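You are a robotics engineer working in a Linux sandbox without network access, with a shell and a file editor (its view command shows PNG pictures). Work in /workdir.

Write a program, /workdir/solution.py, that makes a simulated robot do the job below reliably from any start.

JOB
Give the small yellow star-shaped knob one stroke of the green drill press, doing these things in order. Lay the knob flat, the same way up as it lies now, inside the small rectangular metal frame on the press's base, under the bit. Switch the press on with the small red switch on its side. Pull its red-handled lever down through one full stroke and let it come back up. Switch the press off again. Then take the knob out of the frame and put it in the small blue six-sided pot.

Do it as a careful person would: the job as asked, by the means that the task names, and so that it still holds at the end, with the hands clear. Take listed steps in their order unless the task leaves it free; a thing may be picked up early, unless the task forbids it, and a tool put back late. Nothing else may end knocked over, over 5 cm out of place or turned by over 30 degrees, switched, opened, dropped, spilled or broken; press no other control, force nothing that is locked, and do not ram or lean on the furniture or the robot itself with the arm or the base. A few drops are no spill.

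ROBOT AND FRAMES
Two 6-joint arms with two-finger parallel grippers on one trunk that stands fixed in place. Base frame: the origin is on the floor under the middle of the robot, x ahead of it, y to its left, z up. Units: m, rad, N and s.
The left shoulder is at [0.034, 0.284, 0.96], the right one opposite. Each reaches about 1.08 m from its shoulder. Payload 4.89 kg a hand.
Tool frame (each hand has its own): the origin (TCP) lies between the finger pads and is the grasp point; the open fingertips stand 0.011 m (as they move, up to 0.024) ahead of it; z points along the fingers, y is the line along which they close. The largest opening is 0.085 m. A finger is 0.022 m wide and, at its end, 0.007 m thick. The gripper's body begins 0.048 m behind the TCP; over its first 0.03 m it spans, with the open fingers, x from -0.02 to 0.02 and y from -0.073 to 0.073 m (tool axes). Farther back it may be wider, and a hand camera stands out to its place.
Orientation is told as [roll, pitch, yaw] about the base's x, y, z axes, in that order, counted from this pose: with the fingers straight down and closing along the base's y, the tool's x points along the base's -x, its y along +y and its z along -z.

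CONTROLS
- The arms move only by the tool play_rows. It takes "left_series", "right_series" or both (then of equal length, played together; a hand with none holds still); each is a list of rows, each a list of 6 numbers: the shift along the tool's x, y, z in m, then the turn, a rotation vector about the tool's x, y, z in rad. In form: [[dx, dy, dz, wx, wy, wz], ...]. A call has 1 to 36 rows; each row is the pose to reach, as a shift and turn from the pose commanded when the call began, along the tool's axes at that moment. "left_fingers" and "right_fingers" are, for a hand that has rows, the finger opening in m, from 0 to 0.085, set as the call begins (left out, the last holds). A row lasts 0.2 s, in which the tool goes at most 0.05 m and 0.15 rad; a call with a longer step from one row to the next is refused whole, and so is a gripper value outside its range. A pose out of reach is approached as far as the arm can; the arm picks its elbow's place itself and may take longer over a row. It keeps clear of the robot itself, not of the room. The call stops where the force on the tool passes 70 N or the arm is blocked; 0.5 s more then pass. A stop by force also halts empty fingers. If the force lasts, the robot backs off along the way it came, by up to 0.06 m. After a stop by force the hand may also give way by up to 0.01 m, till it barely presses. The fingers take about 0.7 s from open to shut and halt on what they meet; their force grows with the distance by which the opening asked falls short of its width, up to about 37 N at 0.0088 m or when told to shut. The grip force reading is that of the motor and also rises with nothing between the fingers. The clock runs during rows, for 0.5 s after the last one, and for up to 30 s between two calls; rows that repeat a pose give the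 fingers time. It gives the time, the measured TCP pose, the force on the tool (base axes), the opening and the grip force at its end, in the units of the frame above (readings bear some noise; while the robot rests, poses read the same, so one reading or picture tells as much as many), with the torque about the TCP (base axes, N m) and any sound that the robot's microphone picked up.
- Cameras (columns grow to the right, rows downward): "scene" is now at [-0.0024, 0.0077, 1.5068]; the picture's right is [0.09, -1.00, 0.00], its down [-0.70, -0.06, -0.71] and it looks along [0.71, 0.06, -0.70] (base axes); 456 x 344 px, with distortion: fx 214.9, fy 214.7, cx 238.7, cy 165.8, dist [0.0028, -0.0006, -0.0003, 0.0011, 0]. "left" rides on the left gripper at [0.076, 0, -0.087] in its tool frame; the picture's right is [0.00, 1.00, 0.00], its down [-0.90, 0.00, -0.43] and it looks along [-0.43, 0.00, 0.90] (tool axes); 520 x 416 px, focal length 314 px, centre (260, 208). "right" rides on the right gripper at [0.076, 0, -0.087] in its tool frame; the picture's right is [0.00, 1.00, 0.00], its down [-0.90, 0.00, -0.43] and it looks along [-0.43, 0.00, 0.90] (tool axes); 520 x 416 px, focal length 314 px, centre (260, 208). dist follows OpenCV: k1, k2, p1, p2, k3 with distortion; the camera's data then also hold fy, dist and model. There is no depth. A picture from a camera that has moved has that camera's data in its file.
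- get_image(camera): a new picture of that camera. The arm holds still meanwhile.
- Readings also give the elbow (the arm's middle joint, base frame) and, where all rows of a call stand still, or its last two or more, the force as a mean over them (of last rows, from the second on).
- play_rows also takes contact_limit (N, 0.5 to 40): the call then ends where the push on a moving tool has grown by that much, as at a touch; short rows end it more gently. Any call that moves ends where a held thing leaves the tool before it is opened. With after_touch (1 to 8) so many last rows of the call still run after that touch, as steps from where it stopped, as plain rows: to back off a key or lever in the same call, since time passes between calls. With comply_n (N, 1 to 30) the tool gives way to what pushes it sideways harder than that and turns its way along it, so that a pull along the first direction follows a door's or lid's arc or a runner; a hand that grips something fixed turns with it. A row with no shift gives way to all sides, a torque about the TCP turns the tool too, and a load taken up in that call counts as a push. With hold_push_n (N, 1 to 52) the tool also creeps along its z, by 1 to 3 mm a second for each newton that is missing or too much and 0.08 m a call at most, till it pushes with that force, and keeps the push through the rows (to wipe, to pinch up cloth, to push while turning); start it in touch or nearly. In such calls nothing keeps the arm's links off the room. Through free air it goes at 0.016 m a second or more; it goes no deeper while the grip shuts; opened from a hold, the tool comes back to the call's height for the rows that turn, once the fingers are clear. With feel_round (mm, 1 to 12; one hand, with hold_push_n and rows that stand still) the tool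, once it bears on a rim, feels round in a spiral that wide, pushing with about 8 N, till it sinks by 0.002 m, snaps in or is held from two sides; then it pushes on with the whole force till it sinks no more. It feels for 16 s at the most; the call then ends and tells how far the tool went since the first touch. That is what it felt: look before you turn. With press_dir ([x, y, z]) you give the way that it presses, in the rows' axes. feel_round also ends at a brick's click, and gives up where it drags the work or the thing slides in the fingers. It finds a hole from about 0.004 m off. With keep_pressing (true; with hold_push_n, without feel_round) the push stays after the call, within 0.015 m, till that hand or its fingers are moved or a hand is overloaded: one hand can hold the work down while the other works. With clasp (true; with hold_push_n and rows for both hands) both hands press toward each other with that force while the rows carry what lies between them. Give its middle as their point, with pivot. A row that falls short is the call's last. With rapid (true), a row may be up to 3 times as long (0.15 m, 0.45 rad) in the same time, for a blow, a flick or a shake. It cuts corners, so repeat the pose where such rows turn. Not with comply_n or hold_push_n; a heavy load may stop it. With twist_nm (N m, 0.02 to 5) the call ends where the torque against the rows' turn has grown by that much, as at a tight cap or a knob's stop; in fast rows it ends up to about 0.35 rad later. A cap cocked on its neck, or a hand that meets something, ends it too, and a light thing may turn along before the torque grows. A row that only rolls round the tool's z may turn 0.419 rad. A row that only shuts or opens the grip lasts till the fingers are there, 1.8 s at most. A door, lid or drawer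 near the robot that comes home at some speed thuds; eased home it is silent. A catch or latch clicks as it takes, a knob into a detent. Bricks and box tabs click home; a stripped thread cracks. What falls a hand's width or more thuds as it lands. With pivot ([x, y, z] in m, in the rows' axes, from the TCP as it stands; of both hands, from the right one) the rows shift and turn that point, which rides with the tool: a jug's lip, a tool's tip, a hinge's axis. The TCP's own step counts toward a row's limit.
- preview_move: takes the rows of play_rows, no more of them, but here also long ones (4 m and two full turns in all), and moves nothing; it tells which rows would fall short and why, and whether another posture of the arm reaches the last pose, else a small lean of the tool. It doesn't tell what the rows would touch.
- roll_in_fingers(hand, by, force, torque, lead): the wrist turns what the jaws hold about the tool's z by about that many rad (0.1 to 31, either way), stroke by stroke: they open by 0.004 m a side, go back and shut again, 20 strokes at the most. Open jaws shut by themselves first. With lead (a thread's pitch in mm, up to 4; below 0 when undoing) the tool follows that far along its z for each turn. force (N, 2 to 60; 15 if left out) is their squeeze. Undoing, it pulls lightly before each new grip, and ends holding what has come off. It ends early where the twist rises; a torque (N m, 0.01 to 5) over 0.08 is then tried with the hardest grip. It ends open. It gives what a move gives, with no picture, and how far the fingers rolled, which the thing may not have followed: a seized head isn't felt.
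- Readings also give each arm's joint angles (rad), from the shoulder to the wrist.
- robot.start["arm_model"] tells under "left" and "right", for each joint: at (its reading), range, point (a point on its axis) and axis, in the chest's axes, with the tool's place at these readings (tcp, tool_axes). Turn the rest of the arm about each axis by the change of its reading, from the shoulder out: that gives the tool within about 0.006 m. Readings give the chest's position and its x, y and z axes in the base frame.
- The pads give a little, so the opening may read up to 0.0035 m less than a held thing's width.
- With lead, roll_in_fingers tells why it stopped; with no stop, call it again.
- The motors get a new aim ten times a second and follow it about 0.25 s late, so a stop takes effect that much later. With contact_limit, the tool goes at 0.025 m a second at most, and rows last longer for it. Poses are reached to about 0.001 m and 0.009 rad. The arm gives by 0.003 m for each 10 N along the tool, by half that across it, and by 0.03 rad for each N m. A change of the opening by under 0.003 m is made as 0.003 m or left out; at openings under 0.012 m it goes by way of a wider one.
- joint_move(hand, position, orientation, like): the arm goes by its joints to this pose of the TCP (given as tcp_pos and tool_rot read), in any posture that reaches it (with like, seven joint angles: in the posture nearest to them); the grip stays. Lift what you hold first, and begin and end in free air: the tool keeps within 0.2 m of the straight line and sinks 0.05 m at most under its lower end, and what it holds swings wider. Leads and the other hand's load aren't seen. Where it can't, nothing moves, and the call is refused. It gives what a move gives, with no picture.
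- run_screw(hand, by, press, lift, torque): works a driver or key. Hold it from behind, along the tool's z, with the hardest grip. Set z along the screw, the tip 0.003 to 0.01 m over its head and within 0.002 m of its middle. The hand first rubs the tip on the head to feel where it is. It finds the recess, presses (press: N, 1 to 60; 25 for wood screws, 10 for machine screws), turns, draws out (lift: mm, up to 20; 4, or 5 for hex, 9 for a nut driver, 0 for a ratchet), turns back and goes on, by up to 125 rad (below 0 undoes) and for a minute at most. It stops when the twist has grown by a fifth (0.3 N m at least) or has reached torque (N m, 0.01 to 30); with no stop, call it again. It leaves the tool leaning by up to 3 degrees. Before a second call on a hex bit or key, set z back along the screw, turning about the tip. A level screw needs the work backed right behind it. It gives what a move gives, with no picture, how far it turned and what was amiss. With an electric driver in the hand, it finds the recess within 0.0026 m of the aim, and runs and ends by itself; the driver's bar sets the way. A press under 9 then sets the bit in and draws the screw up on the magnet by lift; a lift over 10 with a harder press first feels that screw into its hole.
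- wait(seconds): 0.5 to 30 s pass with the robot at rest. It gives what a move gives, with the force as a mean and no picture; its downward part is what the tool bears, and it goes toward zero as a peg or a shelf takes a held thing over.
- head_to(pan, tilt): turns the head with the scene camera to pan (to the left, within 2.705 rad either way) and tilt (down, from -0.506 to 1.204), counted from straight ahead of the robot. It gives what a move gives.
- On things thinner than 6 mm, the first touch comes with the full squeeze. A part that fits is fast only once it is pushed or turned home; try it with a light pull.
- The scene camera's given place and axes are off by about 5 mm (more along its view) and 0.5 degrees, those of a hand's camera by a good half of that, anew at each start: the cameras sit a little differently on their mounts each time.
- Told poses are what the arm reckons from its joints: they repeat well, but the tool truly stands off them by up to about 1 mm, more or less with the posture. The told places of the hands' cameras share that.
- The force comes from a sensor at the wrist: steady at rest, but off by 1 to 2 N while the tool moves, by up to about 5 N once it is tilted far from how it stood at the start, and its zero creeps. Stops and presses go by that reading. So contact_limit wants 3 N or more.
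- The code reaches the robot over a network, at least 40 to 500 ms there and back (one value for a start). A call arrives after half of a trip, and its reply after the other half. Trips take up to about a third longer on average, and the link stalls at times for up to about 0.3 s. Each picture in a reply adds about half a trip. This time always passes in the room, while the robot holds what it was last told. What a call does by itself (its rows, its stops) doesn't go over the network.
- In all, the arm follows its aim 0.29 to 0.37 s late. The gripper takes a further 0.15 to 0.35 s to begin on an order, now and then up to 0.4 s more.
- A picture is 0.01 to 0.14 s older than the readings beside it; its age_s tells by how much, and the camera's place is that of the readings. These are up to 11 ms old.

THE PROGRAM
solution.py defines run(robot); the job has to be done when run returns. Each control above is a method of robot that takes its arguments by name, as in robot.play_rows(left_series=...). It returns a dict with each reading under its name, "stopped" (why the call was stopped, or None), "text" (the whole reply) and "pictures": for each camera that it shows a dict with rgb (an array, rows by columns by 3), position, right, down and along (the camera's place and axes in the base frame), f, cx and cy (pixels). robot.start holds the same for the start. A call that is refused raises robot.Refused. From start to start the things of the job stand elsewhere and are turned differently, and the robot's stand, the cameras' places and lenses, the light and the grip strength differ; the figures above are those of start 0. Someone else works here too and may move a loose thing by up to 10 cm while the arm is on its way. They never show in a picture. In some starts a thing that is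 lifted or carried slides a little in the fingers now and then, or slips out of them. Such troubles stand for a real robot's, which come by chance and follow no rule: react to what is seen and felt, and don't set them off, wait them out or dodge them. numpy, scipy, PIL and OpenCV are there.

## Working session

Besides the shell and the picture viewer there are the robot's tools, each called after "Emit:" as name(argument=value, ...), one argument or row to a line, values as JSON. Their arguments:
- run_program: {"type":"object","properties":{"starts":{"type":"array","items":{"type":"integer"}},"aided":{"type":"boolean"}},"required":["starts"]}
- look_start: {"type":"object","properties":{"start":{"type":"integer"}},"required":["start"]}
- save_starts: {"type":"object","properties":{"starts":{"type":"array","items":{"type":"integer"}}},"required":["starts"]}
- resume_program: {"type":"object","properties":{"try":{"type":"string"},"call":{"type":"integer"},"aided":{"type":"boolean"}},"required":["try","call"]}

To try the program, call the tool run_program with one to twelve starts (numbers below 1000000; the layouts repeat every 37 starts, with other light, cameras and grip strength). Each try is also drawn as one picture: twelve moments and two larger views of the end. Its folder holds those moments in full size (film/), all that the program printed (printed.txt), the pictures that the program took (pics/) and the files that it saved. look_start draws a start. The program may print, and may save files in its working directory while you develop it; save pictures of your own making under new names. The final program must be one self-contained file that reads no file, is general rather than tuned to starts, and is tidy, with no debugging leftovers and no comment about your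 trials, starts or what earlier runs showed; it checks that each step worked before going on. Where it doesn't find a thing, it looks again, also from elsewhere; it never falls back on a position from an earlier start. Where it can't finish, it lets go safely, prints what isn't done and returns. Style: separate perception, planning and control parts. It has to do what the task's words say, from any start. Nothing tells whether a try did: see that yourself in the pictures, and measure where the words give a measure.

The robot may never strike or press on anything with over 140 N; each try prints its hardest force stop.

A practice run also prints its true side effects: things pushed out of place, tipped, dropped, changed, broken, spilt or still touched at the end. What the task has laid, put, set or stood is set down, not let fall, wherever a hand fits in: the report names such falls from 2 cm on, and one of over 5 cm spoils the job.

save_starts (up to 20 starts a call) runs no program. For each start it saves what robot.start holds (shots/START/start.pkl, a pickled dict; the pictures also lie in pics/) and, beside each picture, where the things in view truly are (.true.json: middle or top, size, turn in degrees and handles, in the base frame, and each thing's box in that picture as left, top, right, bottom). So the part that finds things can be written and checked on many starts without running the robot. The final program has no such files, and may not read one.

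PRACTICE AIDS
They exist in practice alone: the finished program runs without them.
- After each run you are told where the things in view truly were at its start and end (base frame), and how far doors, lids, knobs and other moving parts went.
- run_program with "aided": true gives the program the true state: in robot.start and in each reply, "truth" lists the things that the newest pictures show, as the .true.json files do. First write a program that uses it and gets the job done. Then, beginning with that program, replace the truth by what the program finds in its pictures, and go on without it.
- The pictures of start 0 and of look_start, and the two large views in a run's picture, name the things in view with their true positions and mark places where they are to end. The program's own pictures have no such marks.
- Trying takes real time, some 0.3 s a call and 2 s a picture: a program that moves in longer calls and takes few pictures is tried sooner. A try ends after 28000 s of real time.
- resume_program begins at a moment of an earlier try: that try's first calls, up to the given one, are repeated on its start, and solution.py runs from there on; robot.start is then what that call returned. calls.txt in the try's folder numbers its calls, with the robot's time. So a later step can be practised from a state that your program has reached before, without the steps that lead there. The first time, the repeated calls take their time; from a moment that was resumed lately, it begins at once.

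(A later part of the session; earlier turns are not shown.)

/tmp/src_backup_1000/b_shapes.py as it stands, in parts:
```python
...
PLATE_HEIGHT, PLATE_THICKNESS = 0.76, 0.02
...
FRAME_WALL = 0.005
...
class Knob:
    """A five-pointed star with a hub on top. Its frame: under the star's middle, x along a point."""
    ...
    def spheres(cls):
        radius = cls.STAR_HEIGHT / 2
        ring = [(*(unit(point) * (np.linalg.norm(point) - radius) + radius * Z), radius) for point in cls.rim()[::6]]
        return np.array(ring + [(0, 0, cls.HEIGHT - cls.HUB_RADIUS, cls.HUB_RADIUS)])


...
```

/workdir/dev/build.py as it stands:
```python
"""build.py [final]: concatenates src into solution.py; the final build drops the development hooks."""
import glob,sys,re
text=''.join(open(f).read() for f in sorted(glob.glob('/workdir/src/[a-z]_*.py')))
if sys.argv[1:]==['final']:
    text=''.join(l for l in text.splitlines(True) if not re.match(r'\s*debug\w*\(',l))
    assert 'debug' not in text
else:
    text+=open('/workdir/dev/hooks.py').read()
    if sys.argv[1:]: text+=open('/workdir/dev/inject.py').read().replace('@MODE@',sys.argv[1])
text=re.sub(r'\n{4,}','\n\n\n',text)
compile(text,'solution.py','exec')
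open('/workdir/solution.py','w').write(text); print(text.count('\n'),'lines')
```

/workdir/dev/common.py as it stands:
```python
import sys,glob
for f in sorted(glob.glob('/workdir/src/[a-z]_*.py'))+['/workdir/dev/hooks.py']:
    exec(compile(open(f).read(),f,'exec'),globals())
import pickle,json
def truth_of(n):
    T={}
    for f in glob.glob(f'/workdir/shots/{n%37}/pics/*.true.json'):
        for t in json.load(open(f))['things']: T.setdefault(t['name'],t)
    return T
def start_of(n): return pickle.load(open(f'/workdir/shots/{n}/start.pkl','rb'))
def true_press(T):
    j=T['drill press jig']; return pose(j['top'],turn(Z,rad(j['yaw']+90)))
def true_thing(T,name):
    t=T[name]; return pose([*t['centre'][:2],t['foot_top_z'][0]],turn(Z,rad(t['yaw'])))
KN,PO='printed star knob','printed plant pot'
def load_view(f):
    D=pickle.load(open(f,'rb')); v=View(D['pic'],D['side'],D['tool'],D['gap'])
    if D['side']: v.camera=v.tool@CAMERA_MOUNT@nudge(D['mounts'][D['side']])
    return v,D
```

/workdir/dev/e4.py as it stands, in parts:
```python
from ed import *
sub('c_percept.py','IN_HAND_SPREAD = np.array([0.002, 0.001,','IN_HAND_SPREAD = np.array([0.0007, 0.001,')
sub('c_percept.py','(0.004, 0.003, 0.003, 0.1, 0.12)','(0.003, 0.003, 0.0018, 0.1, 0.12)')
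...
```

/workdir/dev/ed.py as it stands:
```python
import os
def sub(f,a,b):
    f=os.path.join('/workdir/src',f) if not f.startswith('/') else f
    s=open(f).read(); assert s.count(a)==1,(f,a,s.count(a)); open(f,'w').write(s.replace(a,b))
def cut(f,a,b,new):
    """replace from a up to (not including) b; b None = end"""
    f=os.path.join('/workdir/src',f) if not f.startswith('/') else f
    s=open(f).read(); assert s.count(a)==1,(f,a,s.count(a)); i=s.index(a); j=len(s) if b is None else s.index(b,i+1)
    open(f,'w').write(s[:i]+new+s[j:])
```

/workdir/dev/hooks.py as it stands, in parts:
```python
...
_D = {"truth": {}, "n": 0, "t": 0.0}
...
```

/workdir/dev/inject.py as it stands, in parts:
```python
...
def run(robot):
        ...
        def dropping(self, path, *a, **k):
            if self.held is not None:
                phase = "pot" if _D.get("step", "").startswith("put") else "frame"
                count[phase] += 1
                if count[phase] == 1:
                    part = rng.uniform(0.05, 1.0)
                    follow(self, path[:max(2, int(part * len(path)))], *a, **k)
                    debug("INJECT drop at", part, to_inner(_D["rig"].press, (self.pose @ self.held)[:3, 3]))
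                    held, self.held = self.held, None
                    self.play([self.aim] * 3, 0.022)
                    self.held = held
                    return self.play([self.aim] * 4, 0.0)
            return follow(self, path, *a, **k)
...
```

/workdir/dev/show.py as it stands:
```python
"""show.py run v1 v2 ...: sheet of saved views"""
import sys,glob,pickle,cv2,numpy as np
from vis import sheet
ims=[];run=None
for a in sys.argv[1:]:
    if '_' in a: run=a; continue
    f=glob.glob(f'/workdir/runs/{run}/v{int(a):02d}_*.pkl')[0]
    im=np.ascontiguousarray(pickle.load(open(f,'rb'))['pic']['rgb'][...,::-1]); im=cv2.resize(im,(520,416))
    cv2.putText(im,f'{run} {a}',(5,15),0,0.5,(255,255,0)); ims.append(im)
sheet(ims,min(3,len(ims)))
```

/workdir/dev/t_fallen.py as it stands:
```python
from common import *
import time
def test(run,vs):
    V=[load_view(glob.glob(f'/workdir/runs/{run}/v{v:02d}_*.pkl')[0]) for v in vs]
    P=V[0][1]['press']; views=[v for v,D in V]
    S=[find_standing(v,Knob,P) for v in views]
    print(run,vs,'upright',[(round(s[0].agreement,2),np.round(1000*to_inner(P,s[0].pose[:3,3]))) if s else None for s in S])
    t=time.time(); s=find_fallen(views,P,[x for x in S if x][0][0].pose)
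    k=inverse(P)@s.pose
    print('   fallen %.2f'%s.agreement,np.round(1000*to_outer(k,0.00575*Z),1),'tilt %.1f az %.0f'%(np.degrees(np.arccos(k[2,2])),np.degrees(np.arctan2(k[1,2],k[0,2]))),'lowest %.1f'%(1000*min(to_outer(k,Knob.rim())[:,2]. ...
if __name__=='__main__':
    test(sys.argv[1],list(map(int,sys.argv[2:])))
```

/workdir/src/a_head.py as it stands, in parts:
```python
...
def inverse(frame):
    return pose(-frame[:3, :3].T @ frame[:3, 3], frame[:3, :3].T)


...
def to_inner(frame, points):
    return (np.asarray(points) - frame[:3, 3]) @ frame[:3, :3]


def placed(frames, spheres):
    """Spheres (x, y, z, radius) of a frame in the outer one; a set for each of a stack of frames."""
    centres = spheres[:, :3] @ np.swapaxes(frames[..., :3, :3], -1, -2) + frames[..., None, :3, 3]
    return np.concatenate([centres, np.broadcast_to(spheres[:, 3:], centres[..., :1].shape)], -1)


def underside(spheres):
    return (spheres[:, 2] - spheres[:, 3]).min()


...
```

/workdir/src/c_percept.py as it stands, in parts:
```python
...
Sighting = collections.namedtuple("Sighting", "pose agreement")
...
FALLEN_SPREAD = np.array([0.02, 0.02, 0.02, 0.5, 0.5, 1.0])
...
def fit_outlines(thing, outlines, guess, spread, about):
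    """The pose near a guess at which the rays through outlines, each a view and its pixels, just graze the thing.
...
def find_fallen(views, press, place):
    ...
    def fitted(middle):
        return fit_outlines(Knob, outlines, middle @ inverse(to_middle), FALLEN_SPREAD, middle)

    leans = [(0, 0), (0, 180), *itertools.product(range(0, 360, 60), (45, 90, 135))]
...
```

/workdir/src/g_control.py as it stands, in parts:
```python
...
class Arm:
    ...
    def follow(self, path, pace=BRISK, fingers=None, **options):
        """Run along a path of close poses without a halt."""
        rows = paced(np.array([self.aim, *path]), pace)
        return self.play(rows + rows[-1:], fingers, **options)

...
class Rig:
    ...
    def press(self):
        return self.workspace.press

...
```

```bash
cd /workdir/dev && python show.py 019_start9036 8 9 10 && python - <<'EOF'
from ed import *
sub('c_percept.py','''        return fit_outlines(Knob, outlines, middle @ inverse(to_middle), FALLEN_SPREAD, middle)
''','''        seen = fit_outlines(Knob, outlines, middle @ inverse(to_middle), FALLEN_SPREAD, middle)
        height = underside(placed(seen.pose, Knob.spheres())) - press[2, 3]
        rests = min(abs(height - level) for level in (-PLATE_THICKNESS, 0.0, FRAME_WALL)) < 0.0045
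        return seen if rests else Sighting(seen.pose, 0.6 * seen.agreement)
''')
EOF
export OMP_NUM_THREADS=1; (for v in "8 9" "12 13" "11 12 13"; do python t_fallen.py 019_start9036 $v; done > a.txt & (python t_fallen.py 018_start9013 24 25; python t_fallen.py 019_start9029 24 25;  python t_fallen.py 019_start9022 24 25) > b.txt; wait); cat a.txt b.txt
```

```text
019_start9036 [8, 9] upright [(np.float64(0.9), array([   6., -153.,  -19.])), (np.float64(0.85), array([   6., -140.,  -18.]))]
   fallen 0.93 [   2.7 -146.6   -1.4] tilt 178.1 az 123 lowest -7.8 5.8s
019_start9036 [12, 13] upright [(np.float64(0.86), array([   6., -140.,  -19.])), (np.float64(0.9), array([   5., -151.,  -19.]))]
   fallen 0.95 [   2.6 -146.4   -1. ] tilt 179.3 az -115 lowest -7.0 6.2s
019_start9036 [11, 12, 13] upright [(np.float64(0.91), array([   7., -145.,  -19.])), (np.float64(0.86), array([   6., -140.,  -19.])), (np.float64(0.9), array([   5., -151.,  -19.]))]
   fallen 0.94 [   2.6 -146.3   -0.8] tilt 179.2 az -76 lowest -6.8 9.1s
018_start9013 [24, 25] upright [(np.float64(0.94), array([-128.,   68.,  -19.])), (np.float64(0.88), array([-125.,   74.,  -19.]))]
   fallen 0.96 [-128.7   67.6   -1.6] tilt 177.3 az -95 lowest -8.3 6.0s
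019_start9029 [24, 25] upright [(np.float64(0.93), array([-26.,  20.,   1.])), (np.float64(0.88), array([-28.,  24.,   1.]))]
   fallen 0.92 [-30.3  20.1  11.3] tilt 0.2 az 131 lowest 5.4 5.2s
019_start9022 [24, 25] upright [(np.float64(0.72), array([-46.,  12.,   0.])), (np.float64(0.85), array([-46.,  15.,   1.]))]
   fallen 0.72 [-46.2  13.1   9.4] tilt 8.2 az 174 lowest 0.8 4.8s
```

View /workdir/dev/m.png

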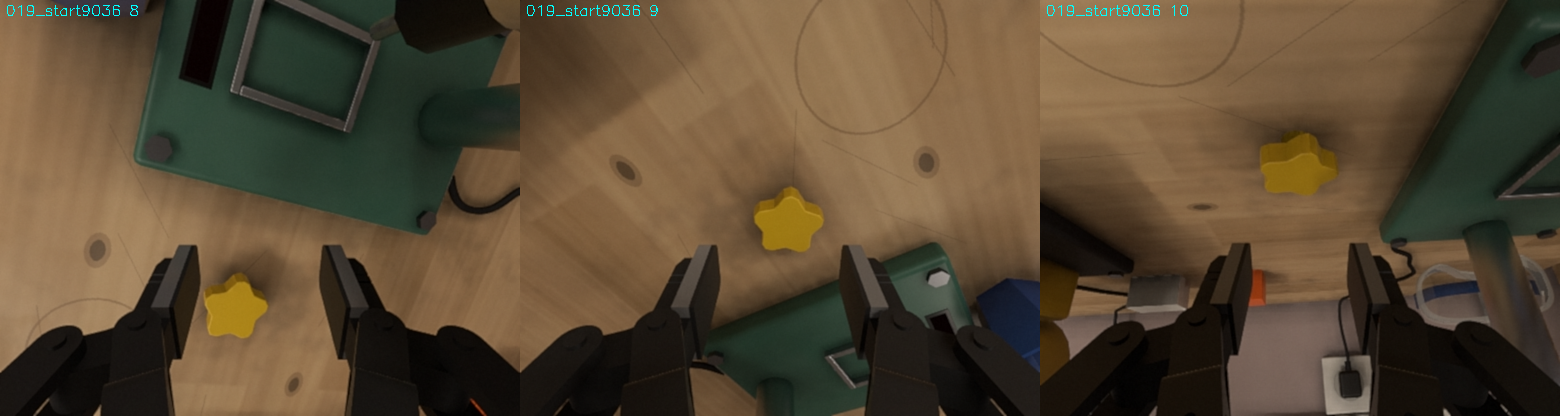

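```bash
cd /workdir && sed -n 14,34p runs/019_start9024/log.txt | cut -c1-200; grep -n "" runs/019_start9024/calls.txt | sed -n 22,36p | cut -c1-200; cd dev; python show.py 019_start9024 11 12 13
```

```text
[ 51.0 v8] seen knob 0.91 [ -39.5 -125.4  -19.7] 0.9
[ 51.0 v8] fallen 0.00 [ -39.5 -125.4  -19.7] tilt 0.0 az 29 under -19.7
[ 56.6 v9] seen knob 0.97 [ -39.8 -125.6  -19.2] 1.1
[ 56.6 v9] fallen 0.94 [ -39.7 -125.4  -19.4] tilt 1.5 az 8 under -19.8
[ 56.6 v9] pick right 0.0 0.0
[ 66.2 v10] still there knob 0.9668 0.0004 1.0
[ 72.4 v10] gripped 0.0153
[ 77.3 v11] in hand 0.9286 [-0.0004 -0.0006 -0.0008 -0.0015 -0.0152 -0.0102]
[ 80.9 v11]    reply right stopped in row 11 (right hand): the held thing left the tool; the commanded pose is now the measured one [] gap 0.0000
PRINT Setback: the knob slipped out of the fingers.
[ 85.4 v12] seen knob 0.73 [52.  -4.9  0.9] 34.1
[ 85.4 v12] fallen 0.00 [52.  -4.9  0.9] tilt 0.0 az 20 under 0.9
[ 89.4 v13] seen knob 0.75 [50.  -2.8  1. ] 26.9
[ 89.4 v13] fallen 0.83 [47.1 -4.9  3.1] tilt 8.7 az -7 under 1.1
[ 89.4 v13] pick right 2.1025 0.0
[ 98.0 v14] still there knob 0.8844 0.0011 1.0
[104.5 v14] gripped 0.016
[111.1 v15] in hand 0.9346 [ 0.     -0.0006  0.0015  0.0068  0.0535 -0.0464]
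[119.5 v15] landed 0 [ 0.0005 -0.0005 -0.0005]
[123.2 v15] at wall [ 0.001  -0.0006 -0.0002]
[132.3 v16] seen knob 0.88 [-10.9  -1.6   0.4] -26.3
22:22 56.6 s play_rows
23:23 56.9 s get_image
24:24 66.2 s play_rows
25:25 66.4 s get_image
26:26 69.9 s play_rows
27:27 72.4 s play_rows
28:28 74.4 s play_rows
29:29 77.3 s play_rows
30:30 77.5 s get_image
31:31 80.9 s play_rows
32:32 83.1 s play_rows
33:33 85.4 s play_rows
34:34 85.7 s get_image
35:35 89.4 s play_rows
36:36 89.6 s get_image
```

View /workdir/dev/m.png

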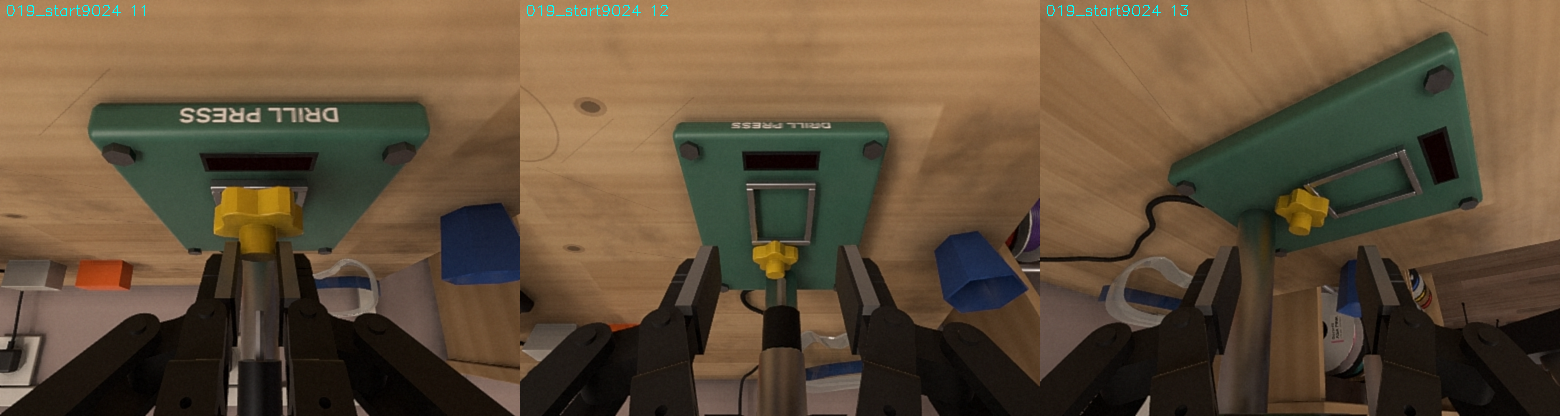

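```bash
cd /workdir/dev && python - <<'EOF'
from ed import *
sub('/workdir/dev/inject.py','''                    follow(self, path[:max''','''                    if "edge" in _MODE:
                        k = to_inner(_D["rig"].press, (np.array(path) @ self.held)[:, :3, 3])
                        beside = np.maximum(np.abs(k[:, 0] - 0.0275) - 0.1005, np.abs(k[:, 1]) - 0.072)
                        part = (np.abs(beside - rng.uniform(0.0, 0.015)).argmin() + 1.01) / len(path)
                    follow(self, path[:max''')
EOF
cd /workdir && python dev/build.py dropedge
```

```text
2171 lines
```

Emit:
run_program(
  starts=[9036,9028,9030,9032,9045,9049,9052,9055],
)

```text
start 9036: the program crashed; ended at 46 s after 16 calls; force stops 0; side effects: star knob is still touched; picture: runs/020_start9036/film.png
truly, at the start (base frame, m): printed star knob middle [0.59, -0.178, 0.752], turned 19.0 degrees; drill press jig top [0.535, -0.03, 0.76], turned -90.0 degrees; drill press power switch middle [0.617, 0.009, 0.935], slid to 0.0 (shut 0.0, open 0.014); drill press lever middle [0.526, -0.079, 1.029], turned to -0.0 degrees (shut 0.0, open 78.0); printed plant pot middle [0.429, -0.015, 0.768], turned 172.0 degrees; drill press ram middle [0.537, -0.03, 0.943], slid to -0.0 (shut 0.0, open 0.055); drill press chuck middle [0.535, -0.03, 0.861], turned to 0.0 degrees (shut 0.0, open 360.0)
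truly, at the end (base frame, m): printed star knob middle [0.574, -0.177, 0.796], turned 19.0 degrees; drill press jig top [0.535, -0.03, 0.76], turned -90.0 degrees; drill press power switch middle [0.617, 0.009, 0.935], slid to 0.0 (shut 0.0, open 0.014); drill press lever middle [0.526, -0.079, 1.029], turned to -0.0 degrees (shut 0.0, open 78.0); printed plant pot middle [0.429, -0.015, 0.768], turned 172.0 degrees; drill press chuck middle [0.535, -0.03, 0.861], turned to 0.0 degrees (shut 0.0, open 360.0); drill press ram middle [0.537, -0.03, 0.943], slid to -0.0 (shut 0.0, open 0.055); disc sander disc middle [0.584, -0.43, 0.84], turned to 0.0 degrees (shut 0.0, open 360.0); printed block middle [0.8, -0.25, 0.758], turned 0.0 degrees; printed block middle [0.8, -0.35, 0.758], turned 0.0 degrees; drill press cord middle [0.863, -0.064, 0.757]; safety goggles middle [0.85, 0.07, 0.777], turned -70.0 degrees; disc sander cord middle [0.891, -0.466, 0.758]; drill press plug middle [1.005, -0.1, 0.88], turned -90.0 degrees
truly, parts that move: drill press power switch slides from 0 (shut) to 14 (open) mm: 0 at the start, 0 to 0 on the way, 0 at the end; drill press lever turns from 0 (shut) to 78 (open) degrees: -0 at the start, -0 to -0 on the way, -0 at the end; drill press ram slides from 0 (shut) to 55 (open) mm: -0 at the start, -0 to -0 on the way, -0 at the end; drill press chuck turns from 0 (shut) to 360 (open) degrees: 0 at the start, 0 to 0 on the way, 0 at the end; disc sander disc turns from 0 (shut) to 360 (open) degrees: 0 at the start, 0 to 0 on the way, 0 at the end
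Traceback (most recent call last):
  File "solution.py", line 2171, in run
    _plain_run(robot)
    ~~~~~~~~~~^^^^^^^
  File "solution.py", line 1969, in run
    job.do(step)
    ~~~~~~^^^^^^
  File "solution.py", line 1670, in do
    if step():
       ~~~~^^
  File "solution.py", line 1837, in lay_knob_in_frame
    self.seat(arm)
    ~~~~~~~~~^^^^^
  File "solution.py", line 1802, in seat
    hover, hop, seat, landing = self.carry(arm, seatings)
                                ~~~~~~~~~~^^^^^^^^^^^^^^^
  File "solution.py", line 1759, in carry
    way = self.rig.travel(arm, plans_for(self.rig.planners[arm.side], arm.held))
  File "solution.py", line 1561, in travel
    return self.move(arm, plans, gap)
           ~~~~~~~~~^^^^^^^^^^^^^^^^^
  File "solution.py", line 1568, in move
    if not (arm.follow(way, BRISK if arm.held is None else STEADY, gap) and arm.settle()):
            ~~~~~~~~~~^^^^^^^^^^^^^^^^^^^^^^^^^^^^^^^^^^^^^^^^^^^^^^^^^
  File "solution.py", line 2163, in dropping
    follow(self, path[:max(2, int(part * len(path)))], *a, **k)
    ~~~~~~^^^^^^^^^^^^^^^^^^^^^^^^^^^^^^^^^^^^^^^^^^^^^^^^^^^^^
TypeError: <run_path>.Arm.follow() argument after ** must be a mapping, not numpy.ndarray

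start 9028: the program crashed; ended at 40 s after 16 calls; force stops 0; side effects: star knob is still touched; picture: runs/020_start9028/film.png
truly, at the start (base frame, m): printed star knob middle [0.752, -0.057, 0.752], turned 112.0 degrees; drill press jig top [0.612, 0.074, 0.76], turned -45.0 degrees; drill press power switch middle [0.642, 0.159, 0.935], slid to 0.0 (shut 0.0, open 0.014); drill press lever middle [0.64, 0.033, 1.029], turned to -0.0 degrees (shut 0.0, open 78.0); printed plant pot middle [0.58, 0.277, 0.768], turned 18.0 degrees; drill press ram middle [0.613, 0.075, 0.943], slid to -0.0 (shut 0.0, open 0.055); drill press chuck middle [0.612, 0.074, 0.861], turned to 0.0 degrees (shut 0.0, open 360.0)
truly, at the end (base frame, m): printed star knob middle [0.741, -0.068, 0.796], turned 112.0 degrees; drill press jig top [0.612, 0.074, 0.76], turned -45.0 degrees; drill press power switch middle [0.642, 0.159, 0.935], slid to 0.0 (shut 0.0, open 0.014); drill press lever middle [0.64, 0.033, 1.029], turned to -0.0 degrees (shut 0.0, open 78.0); printed plant pot middle [0.58, 0.277, 0.768], turned 18.0 degrees; drill press chuck middle [0.612, 0.074, 0.861], turned to 0.0 degrees (shut 0.0, open 360.0); disc sander disc middle [0.929, -0.174, 0.84], turned to 0.0 degrees (shut 0.0, open 360.0); drill press ram middle [0.613, 0.075, 0.943], slid to -0.0 (shut 0.0, open 0.055); printed block middle [0.955, 0.106, 0.758], turned 45.0 degrees; model car middle [0.318, 0.841, 0.928], turned 105.0 degrees; red model car front wheels middle [0.329, 0.8, 0.913], turned to -0.0 degrees (shut 0.0, open 360.0); printed block middle [1.025, 0.035, 0.758], turned 45.0 degrees; drill press cord middle [0.868, 0.282, 0.757]; filament spool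 middle [0.211, 0.962, 0.71], turned -39.0 degrees; safety goggles middle [0.764, 0.367, 0.777], turned -25.0 degrees; filament spool middle [0.28, 0.893, 0.71], turned -83.0 degrees
truly, parts that move: drill press power switch slides from 0 (shut) to 14 (open) mm: 0 at the start, 0 to 0 on the way, 0 at the end; drill press lever turns from 0 (shut) to 78 (open) degrees: -0 at the start, -0 to -0 on the way, -0 at the end; drill press ram slides from 0 (shut) to 55 (open) mm: -0 at the start, -0 to -0 on the way, -0 at the end; drill press chuck turns from 0 (shut) to 360 (open) degrees: 0 at the start, 0 to 0 on the way, 0 at the end; red model car front wheels turns from 0 (shut) to 360 (open) degrees: -0 at the start, -0 to -0 on the way, -0 at the end; blue model car rear wheels turns from 0 (shut) to 360 (open) degrees: -0 at the start, -0 to -0 on the way, -0 at the end; disc sander disc turns from 0 (shut) to 360 (open) degrees: 0 at the start, 0 to 0 on the way, 0 at the end
Traceback (most recent call last):
  File "solution.py", line 2171, in run
    _plain_run(robot)
    ~~~~~~~~~~^^^^^^^
  File "solution.py", line 1969, in run
    job.do(step)
    ~~~~~~^^^^^^
  File "solution.py", line 1670, in do
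    if step():
       ~~~~^^
  File "solution.py", line 1837, in lay_knob_in_frame
    self.seat(arm)
    ~~~~~~~~~^^^^^
  File "solution.py", line 1802, in seat
    hover, hop, seat, landing = self.carry(arm, seatings)
                                ~~~~~~~~~~^^^^^^^^^^^^^^^
  File "solution.py", line 1759, in carry
    way = self.rig.travel(arm, plans_for(self.rig.planners[arm.side], arm.held))
  File "solution.py", line 1561, in travel
    return self.move(arm, plans, gap)
           ~~~~~~~~~^^^^^^^^^^^^^^^^^
  File "solution.py", line 1568, in move
    if not (arm.follow(way, BRISK if arm.held is None else STEADY, gap) and arm.settle()):
            ~~~~~~~~~~^^^^^^^^^^^^^^^^^^^^^^^^^^^^^^^^^^^^^^^^^^^^^^^^^
  File "solution.py", line 2163, in dropping
    follow(self, path[:max(2, int(part * len(path)))], *a, **k)
    ~~~~~~^^^^^^^^^^^^^^^^^^^^^^^^^^^^^^^^^^^^^^^^^^^^^^^^^^^^^
TypeError: <run_path>.Arm.follow() argument after ** must be a mapping, not numpy.ndarray

start 9030: the program crashed; ended at 44 s after 16 calls; force stops 0; side effects: star knob is still touched; picture: runs/020_start9030/film.png
truly, at the start (base frame, m): printed star knob middle [0.728, -0.06, 0.752], turned -3.0 degrees; drill press jig top [0.612, 0.074, 0.76], turned -45.0 degrees; drill press power switch middle [0.642, 0.159, 0.935], slid to 0.0 (shut 0.0, open 0.014); drill press lever middle [0.64, 0.033, 1.029], turned to -0.0 degrees (shut 0.0, open 78.0); printed plant pot middle [0.524, 0.238, 0.768], turned -108.0 degrees; drill press ram middle [0.613, 0.075, 0.943], slid to -0.0 (shut 0.0, open 0.055); drill press chuck middle [0.612, 0.074, 0.861], turned to 0.0 degrees (shut 0.0, open 360.0)
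truly, at the end (base frame, m): printed star knob middle [0.717, -0.071, 0.796], turned -3.0 degrees; drill press jig top [0.612, 0.074, 0.76], turned -45.0 degrees; drill press power switch middle [0.642, 0.159, 0.935], slid to 0.0 (shut 0.0, open 0.014); drill press lever middle [0.64, 0.033, 1.029], turned to -0.0 degrees (shut 0.0, open 78.0); printed plant pot middle [0.524, 0.238, 0.768], turned -108.0 degrees; drill press chuck middle [0.612, 0.074, 0.861], turned to 0.0 degrees (shut 0.0, open 360.0); drill press ram middle [0.613, 0.075, 0.943], slid to -0.0 (shut 0.0, open 0.055); disc sander disc middle [0.929, -0.174, 0.84], turned to 0.0 degrees (shut 0.0, open 360.0); printed block middle [0.955, 0.106, 0.758], turned 45.0 degrees; printed block middle [1.025, 0.035, 0.758], turned 45.0 degrees; drill press cord middle [0.868, 0.282, 0.757]; safety goggles middle [0.764, 0.367, 0.777], turned -25.0 degrees; model car middle [0.46, 0.7, 0.928], turned 120.0 degrees
truly, parts that move: drill press power switch slides from 0 (shut) to 14 (open) mm: 0 at the start, 0 to 0 on the way, 0 at the end; drill press lever turns from 0 (shut) to 78 (open) degrees: -0 at the start, -0 to -0 on the way, -0 at the end; drill press ram slides from 0 (shut) to 55 (open) mm: -0 at the start, -0 to -0 on the way, -0 at the end; drill press chuck turns from 0 (shut) to 360 (open) degrees: 0 at the start, 0 to 0 on the way, 0 at the end; blue model car rear wheels turns from 0 (shut) to 360 (open) degrees: -0 at the start, -0 to -0 on the way, -0 at the end; disc sander disc turns from 0 (shut) to 360 (open) degrees: 0 at the start, 0 to 0 on the way, 0 at the end
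Traceback (most recent call last):
  File "solution.py", line 2171, in run
    _plain_run(robot)
    ~~~~~~~~~~^^^^^^^
  File "solution.py", line 1969, in run
    job.do(step)
    ~~~~~~^^^^^^
  File "solution.py", line 1670, in do
    if step():
       ~~~~^^
  File "solution.py", line 1837, in lay_knob_in_frame
    self.seat(arm)
    ~~~~~~~~~^^^^^
  File "solution.py", line 1802, in seat
    hover, hop, seat, landing = self.carry(arm, seatings)
                                ~~~~~~~~~~^^^^^^^^^^^^^^^
  File "solution.py", line 1759, in carry
    way = self.rig.travel(arm, plans_for(self.rig.planners[arm.side], arm.held))
  File "solution.py", line 1561, in travel
    return self.move(arm, plans, gap)
           ~~~~~~~~~^^^^^^^^^^^^^^^^^
  File "solution.py", line 1568, in move
    if not (arm.follow(way, BRISK if arm.held is None else STEADY, gap) and arm.settle()):
            ~~~~~~~~~~^^^^^^^^^^^^^^^^^^^^^^^^^^^^^^^^^^^^^^^^^^^^^^^^^
  File "solution.py", line 2163, in dropping
    follow(self, path[:max(2, int(part * len(path)))], *a, **k)
    ~~~~~~^^^^^^^^^^^^^^^^^^^^^^^^^^^^^^^^^^^^^^^^^^^^^^^^^^^^^
TypeError: <run_path>.Arm.follow() argument after ** must be a mapping, not numpy.ndarray

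start 9032: the program crashed; ended at 41 s after 16 calls; force stops 0; side effects: star knob is still touched; picture: runs/020_start9032/film.png
truly, at the start (base frame, m): printed star knob middle [0.617, -0.258, 0.752], turned 32.0 degrees; drill press jig top [0.485, -0.08, 0.76], turned -90.0 degrees; drill press power switch middle [0.567, -0.041, 0.935], slid to 0.0 (shut 0.0, open 0.014); drill press lever middle [0.476, -0.129, 1.029], turned to -0.0 degrees (shut 0.0, open 78.0); printed plant pot middle [0.575, 0.033, 0.768], turned 126.0 degrees; drill press ram middle [0.487, -0.08, 0.943], slid to -0.0 (shut 0.0, open 0.055)
truly, at the end (base frame, m): printed star knob middle [0.603, -0.263, 0.796], turned 32.0 degrees; drill press jig top [0.485, -0.08, 0.76], turned -90.0 degrees; drill press power switch middle [0.567, -0.041, 0.935], slid to 0.0 (shut 0.0, open 0.014); drill press lever middle [0.476, -0.129, 1.029], turned to -0.0 degrees (shut 0.0, open 78.0); printed plant pot middle [0.575, 0.033, 0.768], turned 126.0 degrees; printed block middle [0.75, -0.3, 0.758], turned 0.0 degrees; printed block middle [0.75, -0.4, 0.758], turned 0.0 degrees; drill press chuck middle [0.485, -0.08, 0.861], turned to 0.0 degrees (shut 0.0, open 360.0); disc sander disc middle [0.534, -0.48, 0.84], turned to 0.0 degrees (shut 0.0, open 360.0); drill press ram middle [0.487, -0.08, 0.943], slid to -0.0 (shut 0.0, open 0.055); drill press cord middle [0.813, -0.114, 0.757]; safety goggles middle [0.8, 0.02, 0.777], turned -70.0 degrees; disc sander cord middle [0.841, -0.516, 0.758]; drill press plug middle [0.955, -0.15, 0.88], turned -90.0 degrees
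truly, parts that move: drill press power switch slides from 0 (shut) to 14 (open) mm: 0 at the start, 0 to 0 on the way, 0 at the end; drill press lever turns from 0 (shut) to 78 (open) degrees: -0 at the start, -0 to -0 on the way, -0 at the end; drill press ram slides from 0 (shut) to 55 (open) mm: -0 at the start, -0 to -0 on the way, -0 at the end; drill press chuck turns from 0 (shut) to 360 (open) degrees: 0 at the start, 0 to 0 on the way, 0 at the end; disc sander disc turns from 0 (shut) to 360 (open) degrees: 0 at the start, 0 to 0 on the way, 0 at the end
Traceback (most recent call last):
  File "solution.py", line 2171, in run
    _plain_run(robot)
    ~~~~~~~~~~^^^^^^^
  File "solution.py", line 1969, in run
    job.do(step)
    ~~~~~~^^^^^^
  File "solution.py", line 1670, in do
    if step():
       ~~~~^^
  File "solution.py", line 1837, in lay_knob_in_frame
    self.seat(arm)
    ~~~~~~~~~^^^^^
  File "solution.py", line 1802, in seat
    hover, hop, seat, landing = self.carry(arm, seatings)
                                ~~~~~~~~~~^^^^^^^^^^^^^^^
  File "solution.py", line 1759, in carry
    way = self.rig.travel(arm, plans_for(self.rig.planners[arm.side], arm.held))
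  File "solution.py", line 1561, in travel
    return self.move(arm, plans, gap)
           ~~~~~~~~~^^^^^^^^^^^^^^^^^
  File "solution.py", line 1568, in move
    if not (arm.follow(way, BRISK if arm.held is None else STEADY, gap) and arm.settle()):
            ~~~~~~~~~~^^^^^^^^^^^^^^^^^^^^^^^^^^^^^^^^^^^^^^^^^^^^^^^^^
  File "solution.py", line 2163, in dropping
    follow(self, path[:max(2, int(part * len(path)))], *a, **k)
    ~~~~~~^^^^^^^^^^^^^^^^^^^^^^^^^^^^^^^^^^^^^^^^^^^^^^^^^^^^^
TypeError: <run_path>.Arm.follow() argument after ** must be a mapping, not numpy.ndarray

start 9045: the program crashed; ended at 45 s after 16 calls; force stops 0; side effects: star knob is still touched; picture: runs/020_start9045/film.png
truly, at the start (base frame, m): printed star knob middle [0.822, -0.194, 0.752], turned -60.0 degrees; drill press jig top [0.685, -0.08, 0.76], turned -90.0 degrees; drill press power switch middle [0.767, -0.041, 0.935], slid to 0.0 (shut 0.0, open 0.014); drill press lever middle [0.676, -0.129, 1.029], turned to -0.0 degrees (shut 0.0, open 78.0); printed plant pot middle [0.629, 0.096, 0.768], turned -132.0 degrees
truly, at the end (base frame, m): printed star knob middle [0.812, -0.206, 0.797], turned -60.0 degrees; drill press jig top [0.685, -0.08, 0.76], turned -90.0 degrees; drill press power switch middle [0.767, -0.041, 0.935], slid to 0.0 (shut 0.0, open 0.014); drill press lever middle [0.676, -0.129, 1.029], turned to -0.0 degrees (shut 0.0, open 78.0); printed plant pot middle [0.629, 0.096, 0.768], turned -132.0 degrees; printed block middle [0.95, -0.3, 0.758], turned 0.0 degrees; drill press chuck middle [0.685, -0.08, 0.861], turned to 0.0 degrees (shut 0.0, open 360.0); drill press ram middle [0.687, -0.08, 0.943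], slid to -0.0 (shut 0.0, open 0.055); drill press cord middle [1.013, -0.114, 0.757]; printed block middle [0.95, -0.4, 0.758], turned 0.0 degrees; disc sander disc middle [0.734, -0.48, 0.84], turned to 0.0 degrees (shut 0.0, open 360.0); safety goggles middle [1.0, 0.02, 0.777], turned -70.0 degrees; drill press plug middle [1.155, -0.15, 0.88], turned -90.0 degrees; disc sander cord middle [1.041, -0.516, 0.758]
truly, parts that move: drill press power switch slides from 0 (shut) to 14 (open) mm: 0 at the start, 0 to 0 on the way, 0 at the end; drill press lever turns from 0 (shut) to 78 (open) degrees: -0 at the start, -0 to -0 on the way, -0 at the end; drill press ram slides from 0 (shut) to 55 (open) mm: -0 at the start, -0 to -0 on the way, -0 at the end; drill press chuck turns from 0 (shut) to 360 (open) degrees: 0 at the start, 0 to 0 on the way, 0 at the end; disc sander disc turns from 0 (shut) to 360 (open) degrees: 0 at the start, 0 to 0 on the way, 0 at the end
Traceback (most recent call last):
  File "solution.py", line 2171, in run
    _plain_run(robot)
    ~~~~~~~~~~^^^^^^^
  File "solution.py", line 1969, in run
    job.do(step)
    ~~~~~~^^^^^^
  File "solution.py", line 1670, in do
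    if step():
       ~~~~^^
  File "solution.py", line 1837, in lay_knob_in_frame
    self.seat(arm)
    ~~~~~~~~~^^^^^
  File "solution.py", line 1802, in seat
    hover, hop, seat, landing = self.carry(arm, seatings)
                                ~~~~~~~~~~^^^^^^^^^^^^^^^
  File "solution.py", line 1759, in carry
    way = self.rig.travel(arm, plans_for(self.rig.planners[arm.side], arm.held))
  File "solution.py", line 1561, in travel
    return self.move(arm, plans, gap)
           ~~~~~~~~~^^^^^^^^^^^^^^^^^
  File "solution.py", line 1568, in move
    if not (arm.follow(way, BRISK if arm.held is None else STEADY, gap) and arm.settle()):
            ~~~~~~~~~~^^^^^^^^^^^^^^^^^^^^^^^^^^^^^^^^^^^^^^^^^^^^^^^^^
  File "solution.py", line 2163, in dropping
    follow(self, path[:max(2, int(part * len(path)))], *a, **k)
    ~~~~~~^^^^^^^^^^^^^^^^^^^^^^^^^^^^^^^^^^^^^^^^^^^^^^^^^^^^^
TypeError: <run_path>.Arm.follow() argument after ** must be a mapping, not numpy.ndarray

start 9049: the program crashed; ended at 78 s after 27 calls; force stops 0; side effects: star knob is still touched; picture: runs/020_start9049/film.png
truly, at the start (base frame, m): printed star knob middle [0.921, -0.198, 0.752], turned 58.0 degrees; drill press jig top [0.785, 0.02, 0.76], turned -90.0 degrees; drill press power switch middle [0.867, 0.059, 0.935], slid to 0.0 (shut 0.0, open 0.014); drill press lever middle [0.776, -0.029, 1.029], turned to -0.0 degrees (shut 0.0, open 78.0); printed plant pot middle [0.765, 0.208, 0.768], turned 124.0 degrees; drill press ram middle [0.787, 0.02, 0.943], slid to -0.0 (shut 0.0, open 0.055)
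truly, at the end (base frame, m): printed star knob middle [0.893, -0.199, 0.797], turned 70.0 degrees; drill press jig top [0.785, 0.02, 0.76], turned -90.0 degrees; drill press power switch middle [0.867, 0.059, 0.935], slid to 0.0 (shut 0.0, open 0.014); drill press lever middle [0.776, -0.029, 1.029], turned to -0.0 degrees (shut 0.0, open 78.0); printed plant pot middle [0.765, 0.208, 0.768], turned 124.0 degrees; printed block middle [1.05, -0.2, 0.758], turned 0.0 degrees; disc sander disc middle [0.834, -0.38, 0.84], turned to 0.0 degrees (shut 0.0, open 360.0); printed block middle [1.05, -0.3, 0.758], turned 0.0 degrees; drill press chuck middle [0.785, 0.02, 0.861], turned to 0.0 degrees (shut 0.0, open 360.0); drill press ram middle [0.787, 0.02, 0.943], slid to -0.0 (shut 0.0, open 0.055); drill press cord middle [1.113, -0.014, 0.757]; disc sander cord middle [1.141, -0.416, 0.758]; safety goggles middle [1.1, 0.12, 0.777], turned -70.0 degrees; drill press plug middle [1.255, -0.05, 0.88], turned -90.0 degrees; disc sander plug middle [1.255, -0.45, 0.88], turned -90.0 degrees
truly, parts that move: drill press power switch slides from 0 (shut) to 14 (open) mm: 0 at the start, 0 to 0 on the way, 0 at the end; drill press lever turns from 0 (shut) to 78 (open) degrees: -0 at the start, -0 to -0 on the way, -0 at the end; drill press ram slides from 0 (shut) to 55 (open) mm: -0 at the start, -0 to -0 on the way, -0 at the end; drill press chuck turns from 0 (shut) to 360 (open) degrees: 0 at the start, 0 to 0 on the way, 0 at the end; disc sander disc turns from 0 (shut) to 360 (open) degrees: 0 at the start, 0 to 0 on the way, 0 at the end
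Setback: the knob slipped out of the fingers.
Traceback (most recent call last):
  File "solution.py", line 2171, in run
    _plain_run(robot)
    ~~~~~~~~~~^^^^^^^
  File "solution.py", line 1969, in run
    job.do(step)
    ~~~~~~^^^^^^
  File "solution.py", line 1670, in do
    if step():
       ~~~~^^
  File "solution.py", line 1837, in lay_knob_in_frame
    self.seat(arm)
    ~~~~~~~~~^^^^^
  File "solution.py", line 1802, in seat
    hover, hop, seat, landing = self.carry(arm, seatings)
                                ~~~~~~~~~~^^^^^^^^^^^^^^^
  File "solution.py", line 1759, in carry
    way = self.rig.travel(arm, plans_for(self.rig.planners[arm.side], arm.held))
  File "solution.py", line 1561, in travel
    return self.move(arm, plans, gap)
           ~~~~~~~~~^^^^^^^^^^^^^^^^^
  File "solution.py", line 1568, in move
    if not (arm.follow(way, BRISK if arm.held is None else STEADY, gap) and arm.settle()):
            ~~~~~~~~~~^^^^^^^^^^^^^^^^^^^^^^^^^^^^^^^^^^^^^^^^^^^^^^^^^
  File "solution.py", line 2163, in dropping
    follow(self, path[:max(2, int(part * len(path)))], *a, **k)
    ~~~~~~^^^^^^^^^^^^^^^^^^^^^^^^^^^^^^^^^^^^^^^^^^^^^^^^^^^^^
TypeError: <run_path>.Arm.follow() argument after ** must be a mapping, not numpy.ndarray

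start 9052: the program crashed; ended at 49 s after 16 calls; force stops 0; side effects: star knob is still touched; picture: runs/020_start9052/film.png
truly, at the start (base frame, m): printed star knob middle [0.849, -0.098, 0.752], turned 95.0 degrees; drill press jig top [0.612, 0.003, 0.76], turned -45.0 degrees; drill press power switch middle [0.642, 0.089, 0.935], slid to 0.0 (shut 0.0, open 0.014); drill press lever middle [0.64, -0.037, 1.029], turned to -0.0 degrees (shut 0.0, open 78.0); printed plant pot middle [0.588, 0.217, 0.768], turned -11.0 degrees; drill press ram middle [0.613, 0.005, 0.943], slid to -0.0 (shut 0.0, open 0.055); blue model car front wheels middle [0.481, 0.592, 0.913], turned to -0.0 degrees (shut 0.0, open 360.0); drill press chuck middle [0.612, 0.003, 0.861], turned to 0.0 degrees (shut 0.0, open 360.0)
truly, at the end (base frame, m): printed star knob middle [0.835, -0.104, 0.797], turned 95.0 degrees; drill press jig top [0.612, 0.003, 0.76], turned -45.0 degrees; drill press lever middle [0.64, -0.037, 1.029], turned to -0.0 degrees (shut 0.0, open 78.0); printed plant pot middle [0.588, 0.217, 0.768], turned -11.0 degrees; disc sander disc middle [0.929, -0.245, 0.84], turned to 0.0 degrees (shut 0.0, open 360.0); printed block middle [0.955, 0.035, 0.758], turned 45.0 degrees; printed block middle [1.025, -0.036, 0.758], turned 45.0 degrees; drill press chuck middle [0.612, 0.003, 0.861], turned to 0.0 degrees (shut 0.0, open 360.0); drill press ram middle [0.613, 0.005, 0.943], slid to -0.0 (shut 0.0, open 0.055); drill press cord middle [0.868, 0.211, 0.757]; disc sander cord middle [1.172, -0.053, 0.758]; safety goggles middle [0.764, 0.297, 0.777], turned -25.0 degrees; filament spool middle [0.211, 0.891, 0.71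], turned -39.0 degrees; drill press plug middle [0.994, 0.286, 0.88], turned -45.0 degrees; filament spool middle [0.28, 0.822, 0.71], turned -83.0 degrees; filament spool middle [0.337, 0.765, 0.71], turned 43.0 degrees
truly, parts that move: drill press power switch slides from 0 (shut) to 14 (open) mm: 0 at the start, 0 to 0 on the way, 0 at the end; drill press lever turns from 0 (shut) to 78 (open) degrees: -0 at the start, -0 to -0 on the way, -0 at the end; drill press ram slides from 0 (shut) to 55 (open) mm: -0 at the start, -0 to -0 on the way, -0 at the end; blue model car front wheels turns from 0 (shut) to 360 (open) degrees: -0 at the start, -0 to -0 on the way, -0 at the end; drill press chuck turns from 0 (shut) to 360 (open) degrees: 0 at the start, 0 to 0 on the way, 0 at the end; red model car rear wheels turns from 0 (shut) to 360 (open) degrees: -0 at the start, -0 to -0 on the way, -0 at the end; red model car front wheels turns from 0 (shut) to 360 (open) degrees: -0 at the start, -0 to -0 on the way, -0 at the end; blue model car rear wheels turns from 0 (shut) to 360 (open) degrees: -0 at the start, -0 to -0 on the way, -0 at the end
Setback: there is no free way for the left arm.
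Setback: there is no free way for the left arm.
Traceback (most recent call last):
  File "solution.py", line 2171, in run
    _plain_run(robot)
    ~~~~~~~~~~^^^^^^^
  File "solution.py", line 1969, in run
    job.do(step)
    ~~~~~~^^^^^^
  File "solution.py", line 1670, in do
    if step():
       ~~~~^^
  File "solution.py", line 1837, in lay_knob_in_frame
    self.seat(arm)
    ~~~~~~~~~^^^^^
  File "solution.py", line 1802, in seat
    hover, hop, seat, landing = self.carry(arm, seatings)
                                ~~~~~~~~~~^^^^^^^^^^^^^^^
  File "solution.py", line 1759, in carry
    way = self.rig.travel(arm, plans_for(self.rig.planners[arm.side], arm.held))
  File "solution.py", line 1561, in travel
    return self.move(arm, plans, gap)
           ~~~~~~~~~^^^^^^^^^^^^^^^^^
  File "solution.py", line 1568, in move
    if not (arm.follow(way, BRISK if arm.held is None else STEADY, gap) and arm.settle()):
            ~~~~~~~~~~^^^^^^^^^^^^^^^^^^^^^^^^^^^^^^^^^^^^^^^^^^^^^^^^^
  File "solution.py", line 2163, in dropping
    follow(self, path[:max(2, int(part * len(path)))], *a, **k)
    ~~~~~~^^^^^^^^^^^^^^^^^^^^^^^^^^^^^^^^^^^^^^^^^^^^^^^^^^^^^
TypeError: <run_path>.Arm.follow() argument after ** must be a mapping, not numpy.ndarray

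start 9055: the program crashed; ended at 43 s after 16 calls; force stops 0; side effects: star knob is still touched; picture: runs/020_start9055/film.png
truly, at the start (base frame, m): printed star knob middle [0.662, -0.648, 0.752], turned 169.0 degrees; drill press jig top [0.535, -0.43, 0.76], turned -90.0 degrees; drill press power switch middle [0.617, -0.391, 0.935], slid to 0.0 (shut 0.0, open 0.014); drill press lever middle [0.526, -0.479, 1.029], turned to -0.0 degrees (shut 0.0, open 78.0); printed plant pot middle [0.399, -0.48, 0.768], turned 22.0 degrees; drill press ram middle [0.537, -0.43, 0.943], slid to -0.0 (shut 0.0, open 0.055); drill press chuck middle [0.535, -0.43, 0.861], turned to 0.0 degrees (shut 0.0, open 360.0)
truly, at the end (base frame, m): printed star knob middle [0.647, -0.647, 0.796], turned 169.0 degrees; drill press jig top [0.535, -0.43, 0.76], turned -90.0 degrees; drill press power switch middle [0.617, -0.391, 0.935], slid to 0.0 (shut 0.0, open 0.014); drill press lever middle [0.526, -0.479, 1.029], turned to -0.0 degrees (shut 0.0, open 78.0); printed plant pot middle [0.399, -0.48, 0.768], turned 22.0 degrees; printed block middle [0.8, -0.65, 0.758], turned 0.0 degrees; printed block middle [0.8, -0.75, 0.758], turned 0.0 degrees; drill press chuck middle [0.535, -0.43, 0.861], turned to 0.0 degrees (shut 0.0, open 360.0); drill press ram middle [0.537, -0.43, 0.943], slid to -0.0 (shut 0.0, open 0.055); drill press cord middle [0.863, -0.464, 0.757]; disc sander cord middle [0.891, -0.866, 0.758]; safety goggles middle [0.85, -0.33, 0.777], turned -70.0 degrees; drill press plug middle [1.005, -0.5, 0.88], turned -90.0 degrees; disc sander plug middle [1.005, -0.9, 0.88], turned -90.0 degrees
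truly, parts that move: drill press power switch slides from 0 (shut) to 14 (open) mm: 0 at the start, 0 to 0 on the way, 0 at the end; drill press lever turns from 0 (shut) to 78 (open) degrees: -0 at the start, -0 to -0 on the way, -0 at the end; drill press ram slides from 0 (shut) to 55 (open) mm: -0 at the start, -0 to -0 on the way, -0 at the end; drill press chuck turns from 0 (shut) to 360 (open) degrees: 0 at the start, 0 to 0 on the way, 0 at the end; disc sander disc turns from 0 (shut) to 360 (open) degrees: 0 at the start, 0 to 0 on the way, 0 at the end
Traceback (most recent call last):
  File "solution.py", line 2171, in run
    _plain_run(robot)
    ~~~~~~~~~~^^^^^^^
  File "solution.py", line 1969, in run
    job.do(step)
    ~~~~~~^^^^^^
  File "solution.py", line 1670, in do
    if step():
       ~~~~^^
  File "solution.py", line 1837, in lay_knob_in_frame
    self.seat(arm)
    ~~~~~~~~~^^^^^
  File "solution.py", line 1802, in seat
    hover, hop, seat, landing = self.carry(arm, seatings)
                                ~~~~~~~~~~^^^^^^^^^^^^^^^
  File "solution.py", line 1759, in carry
    way = self.rig.travel(arm, plans_for(self.rig.planners[arm.side], arm.held))
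  File "solution.py", line 1561, in travel
    return self.move(arm, plans, gap)
           ~~~~~~~~~^^^^^^^^^^^^^^^^^
  File "solution.py", line 1568, in move
    if not (arm.follow(way, BRISK if arm.held is None else STEADY, gap) and arm.settle()):
            ~~~~~~~~~~^^^^^^^^^^^^^^^^^^^^^^^^^^^^^^^^^^^^^^^^^^^^^^^^^
  File "solution.py", line 2163, in dropping
    follow(self, path[:max(2, int(part * len(path)))], *a, **k)
    ~~~~~~^^^^^^^^^^^^^^^^^^^^^^^^^^^^^^^^^^^^^^^^^^^^^^^^^^^^^
TypeError: <run_path>.Arm.follow() argument after ** must be a mapping, not numpy.ndarray
```

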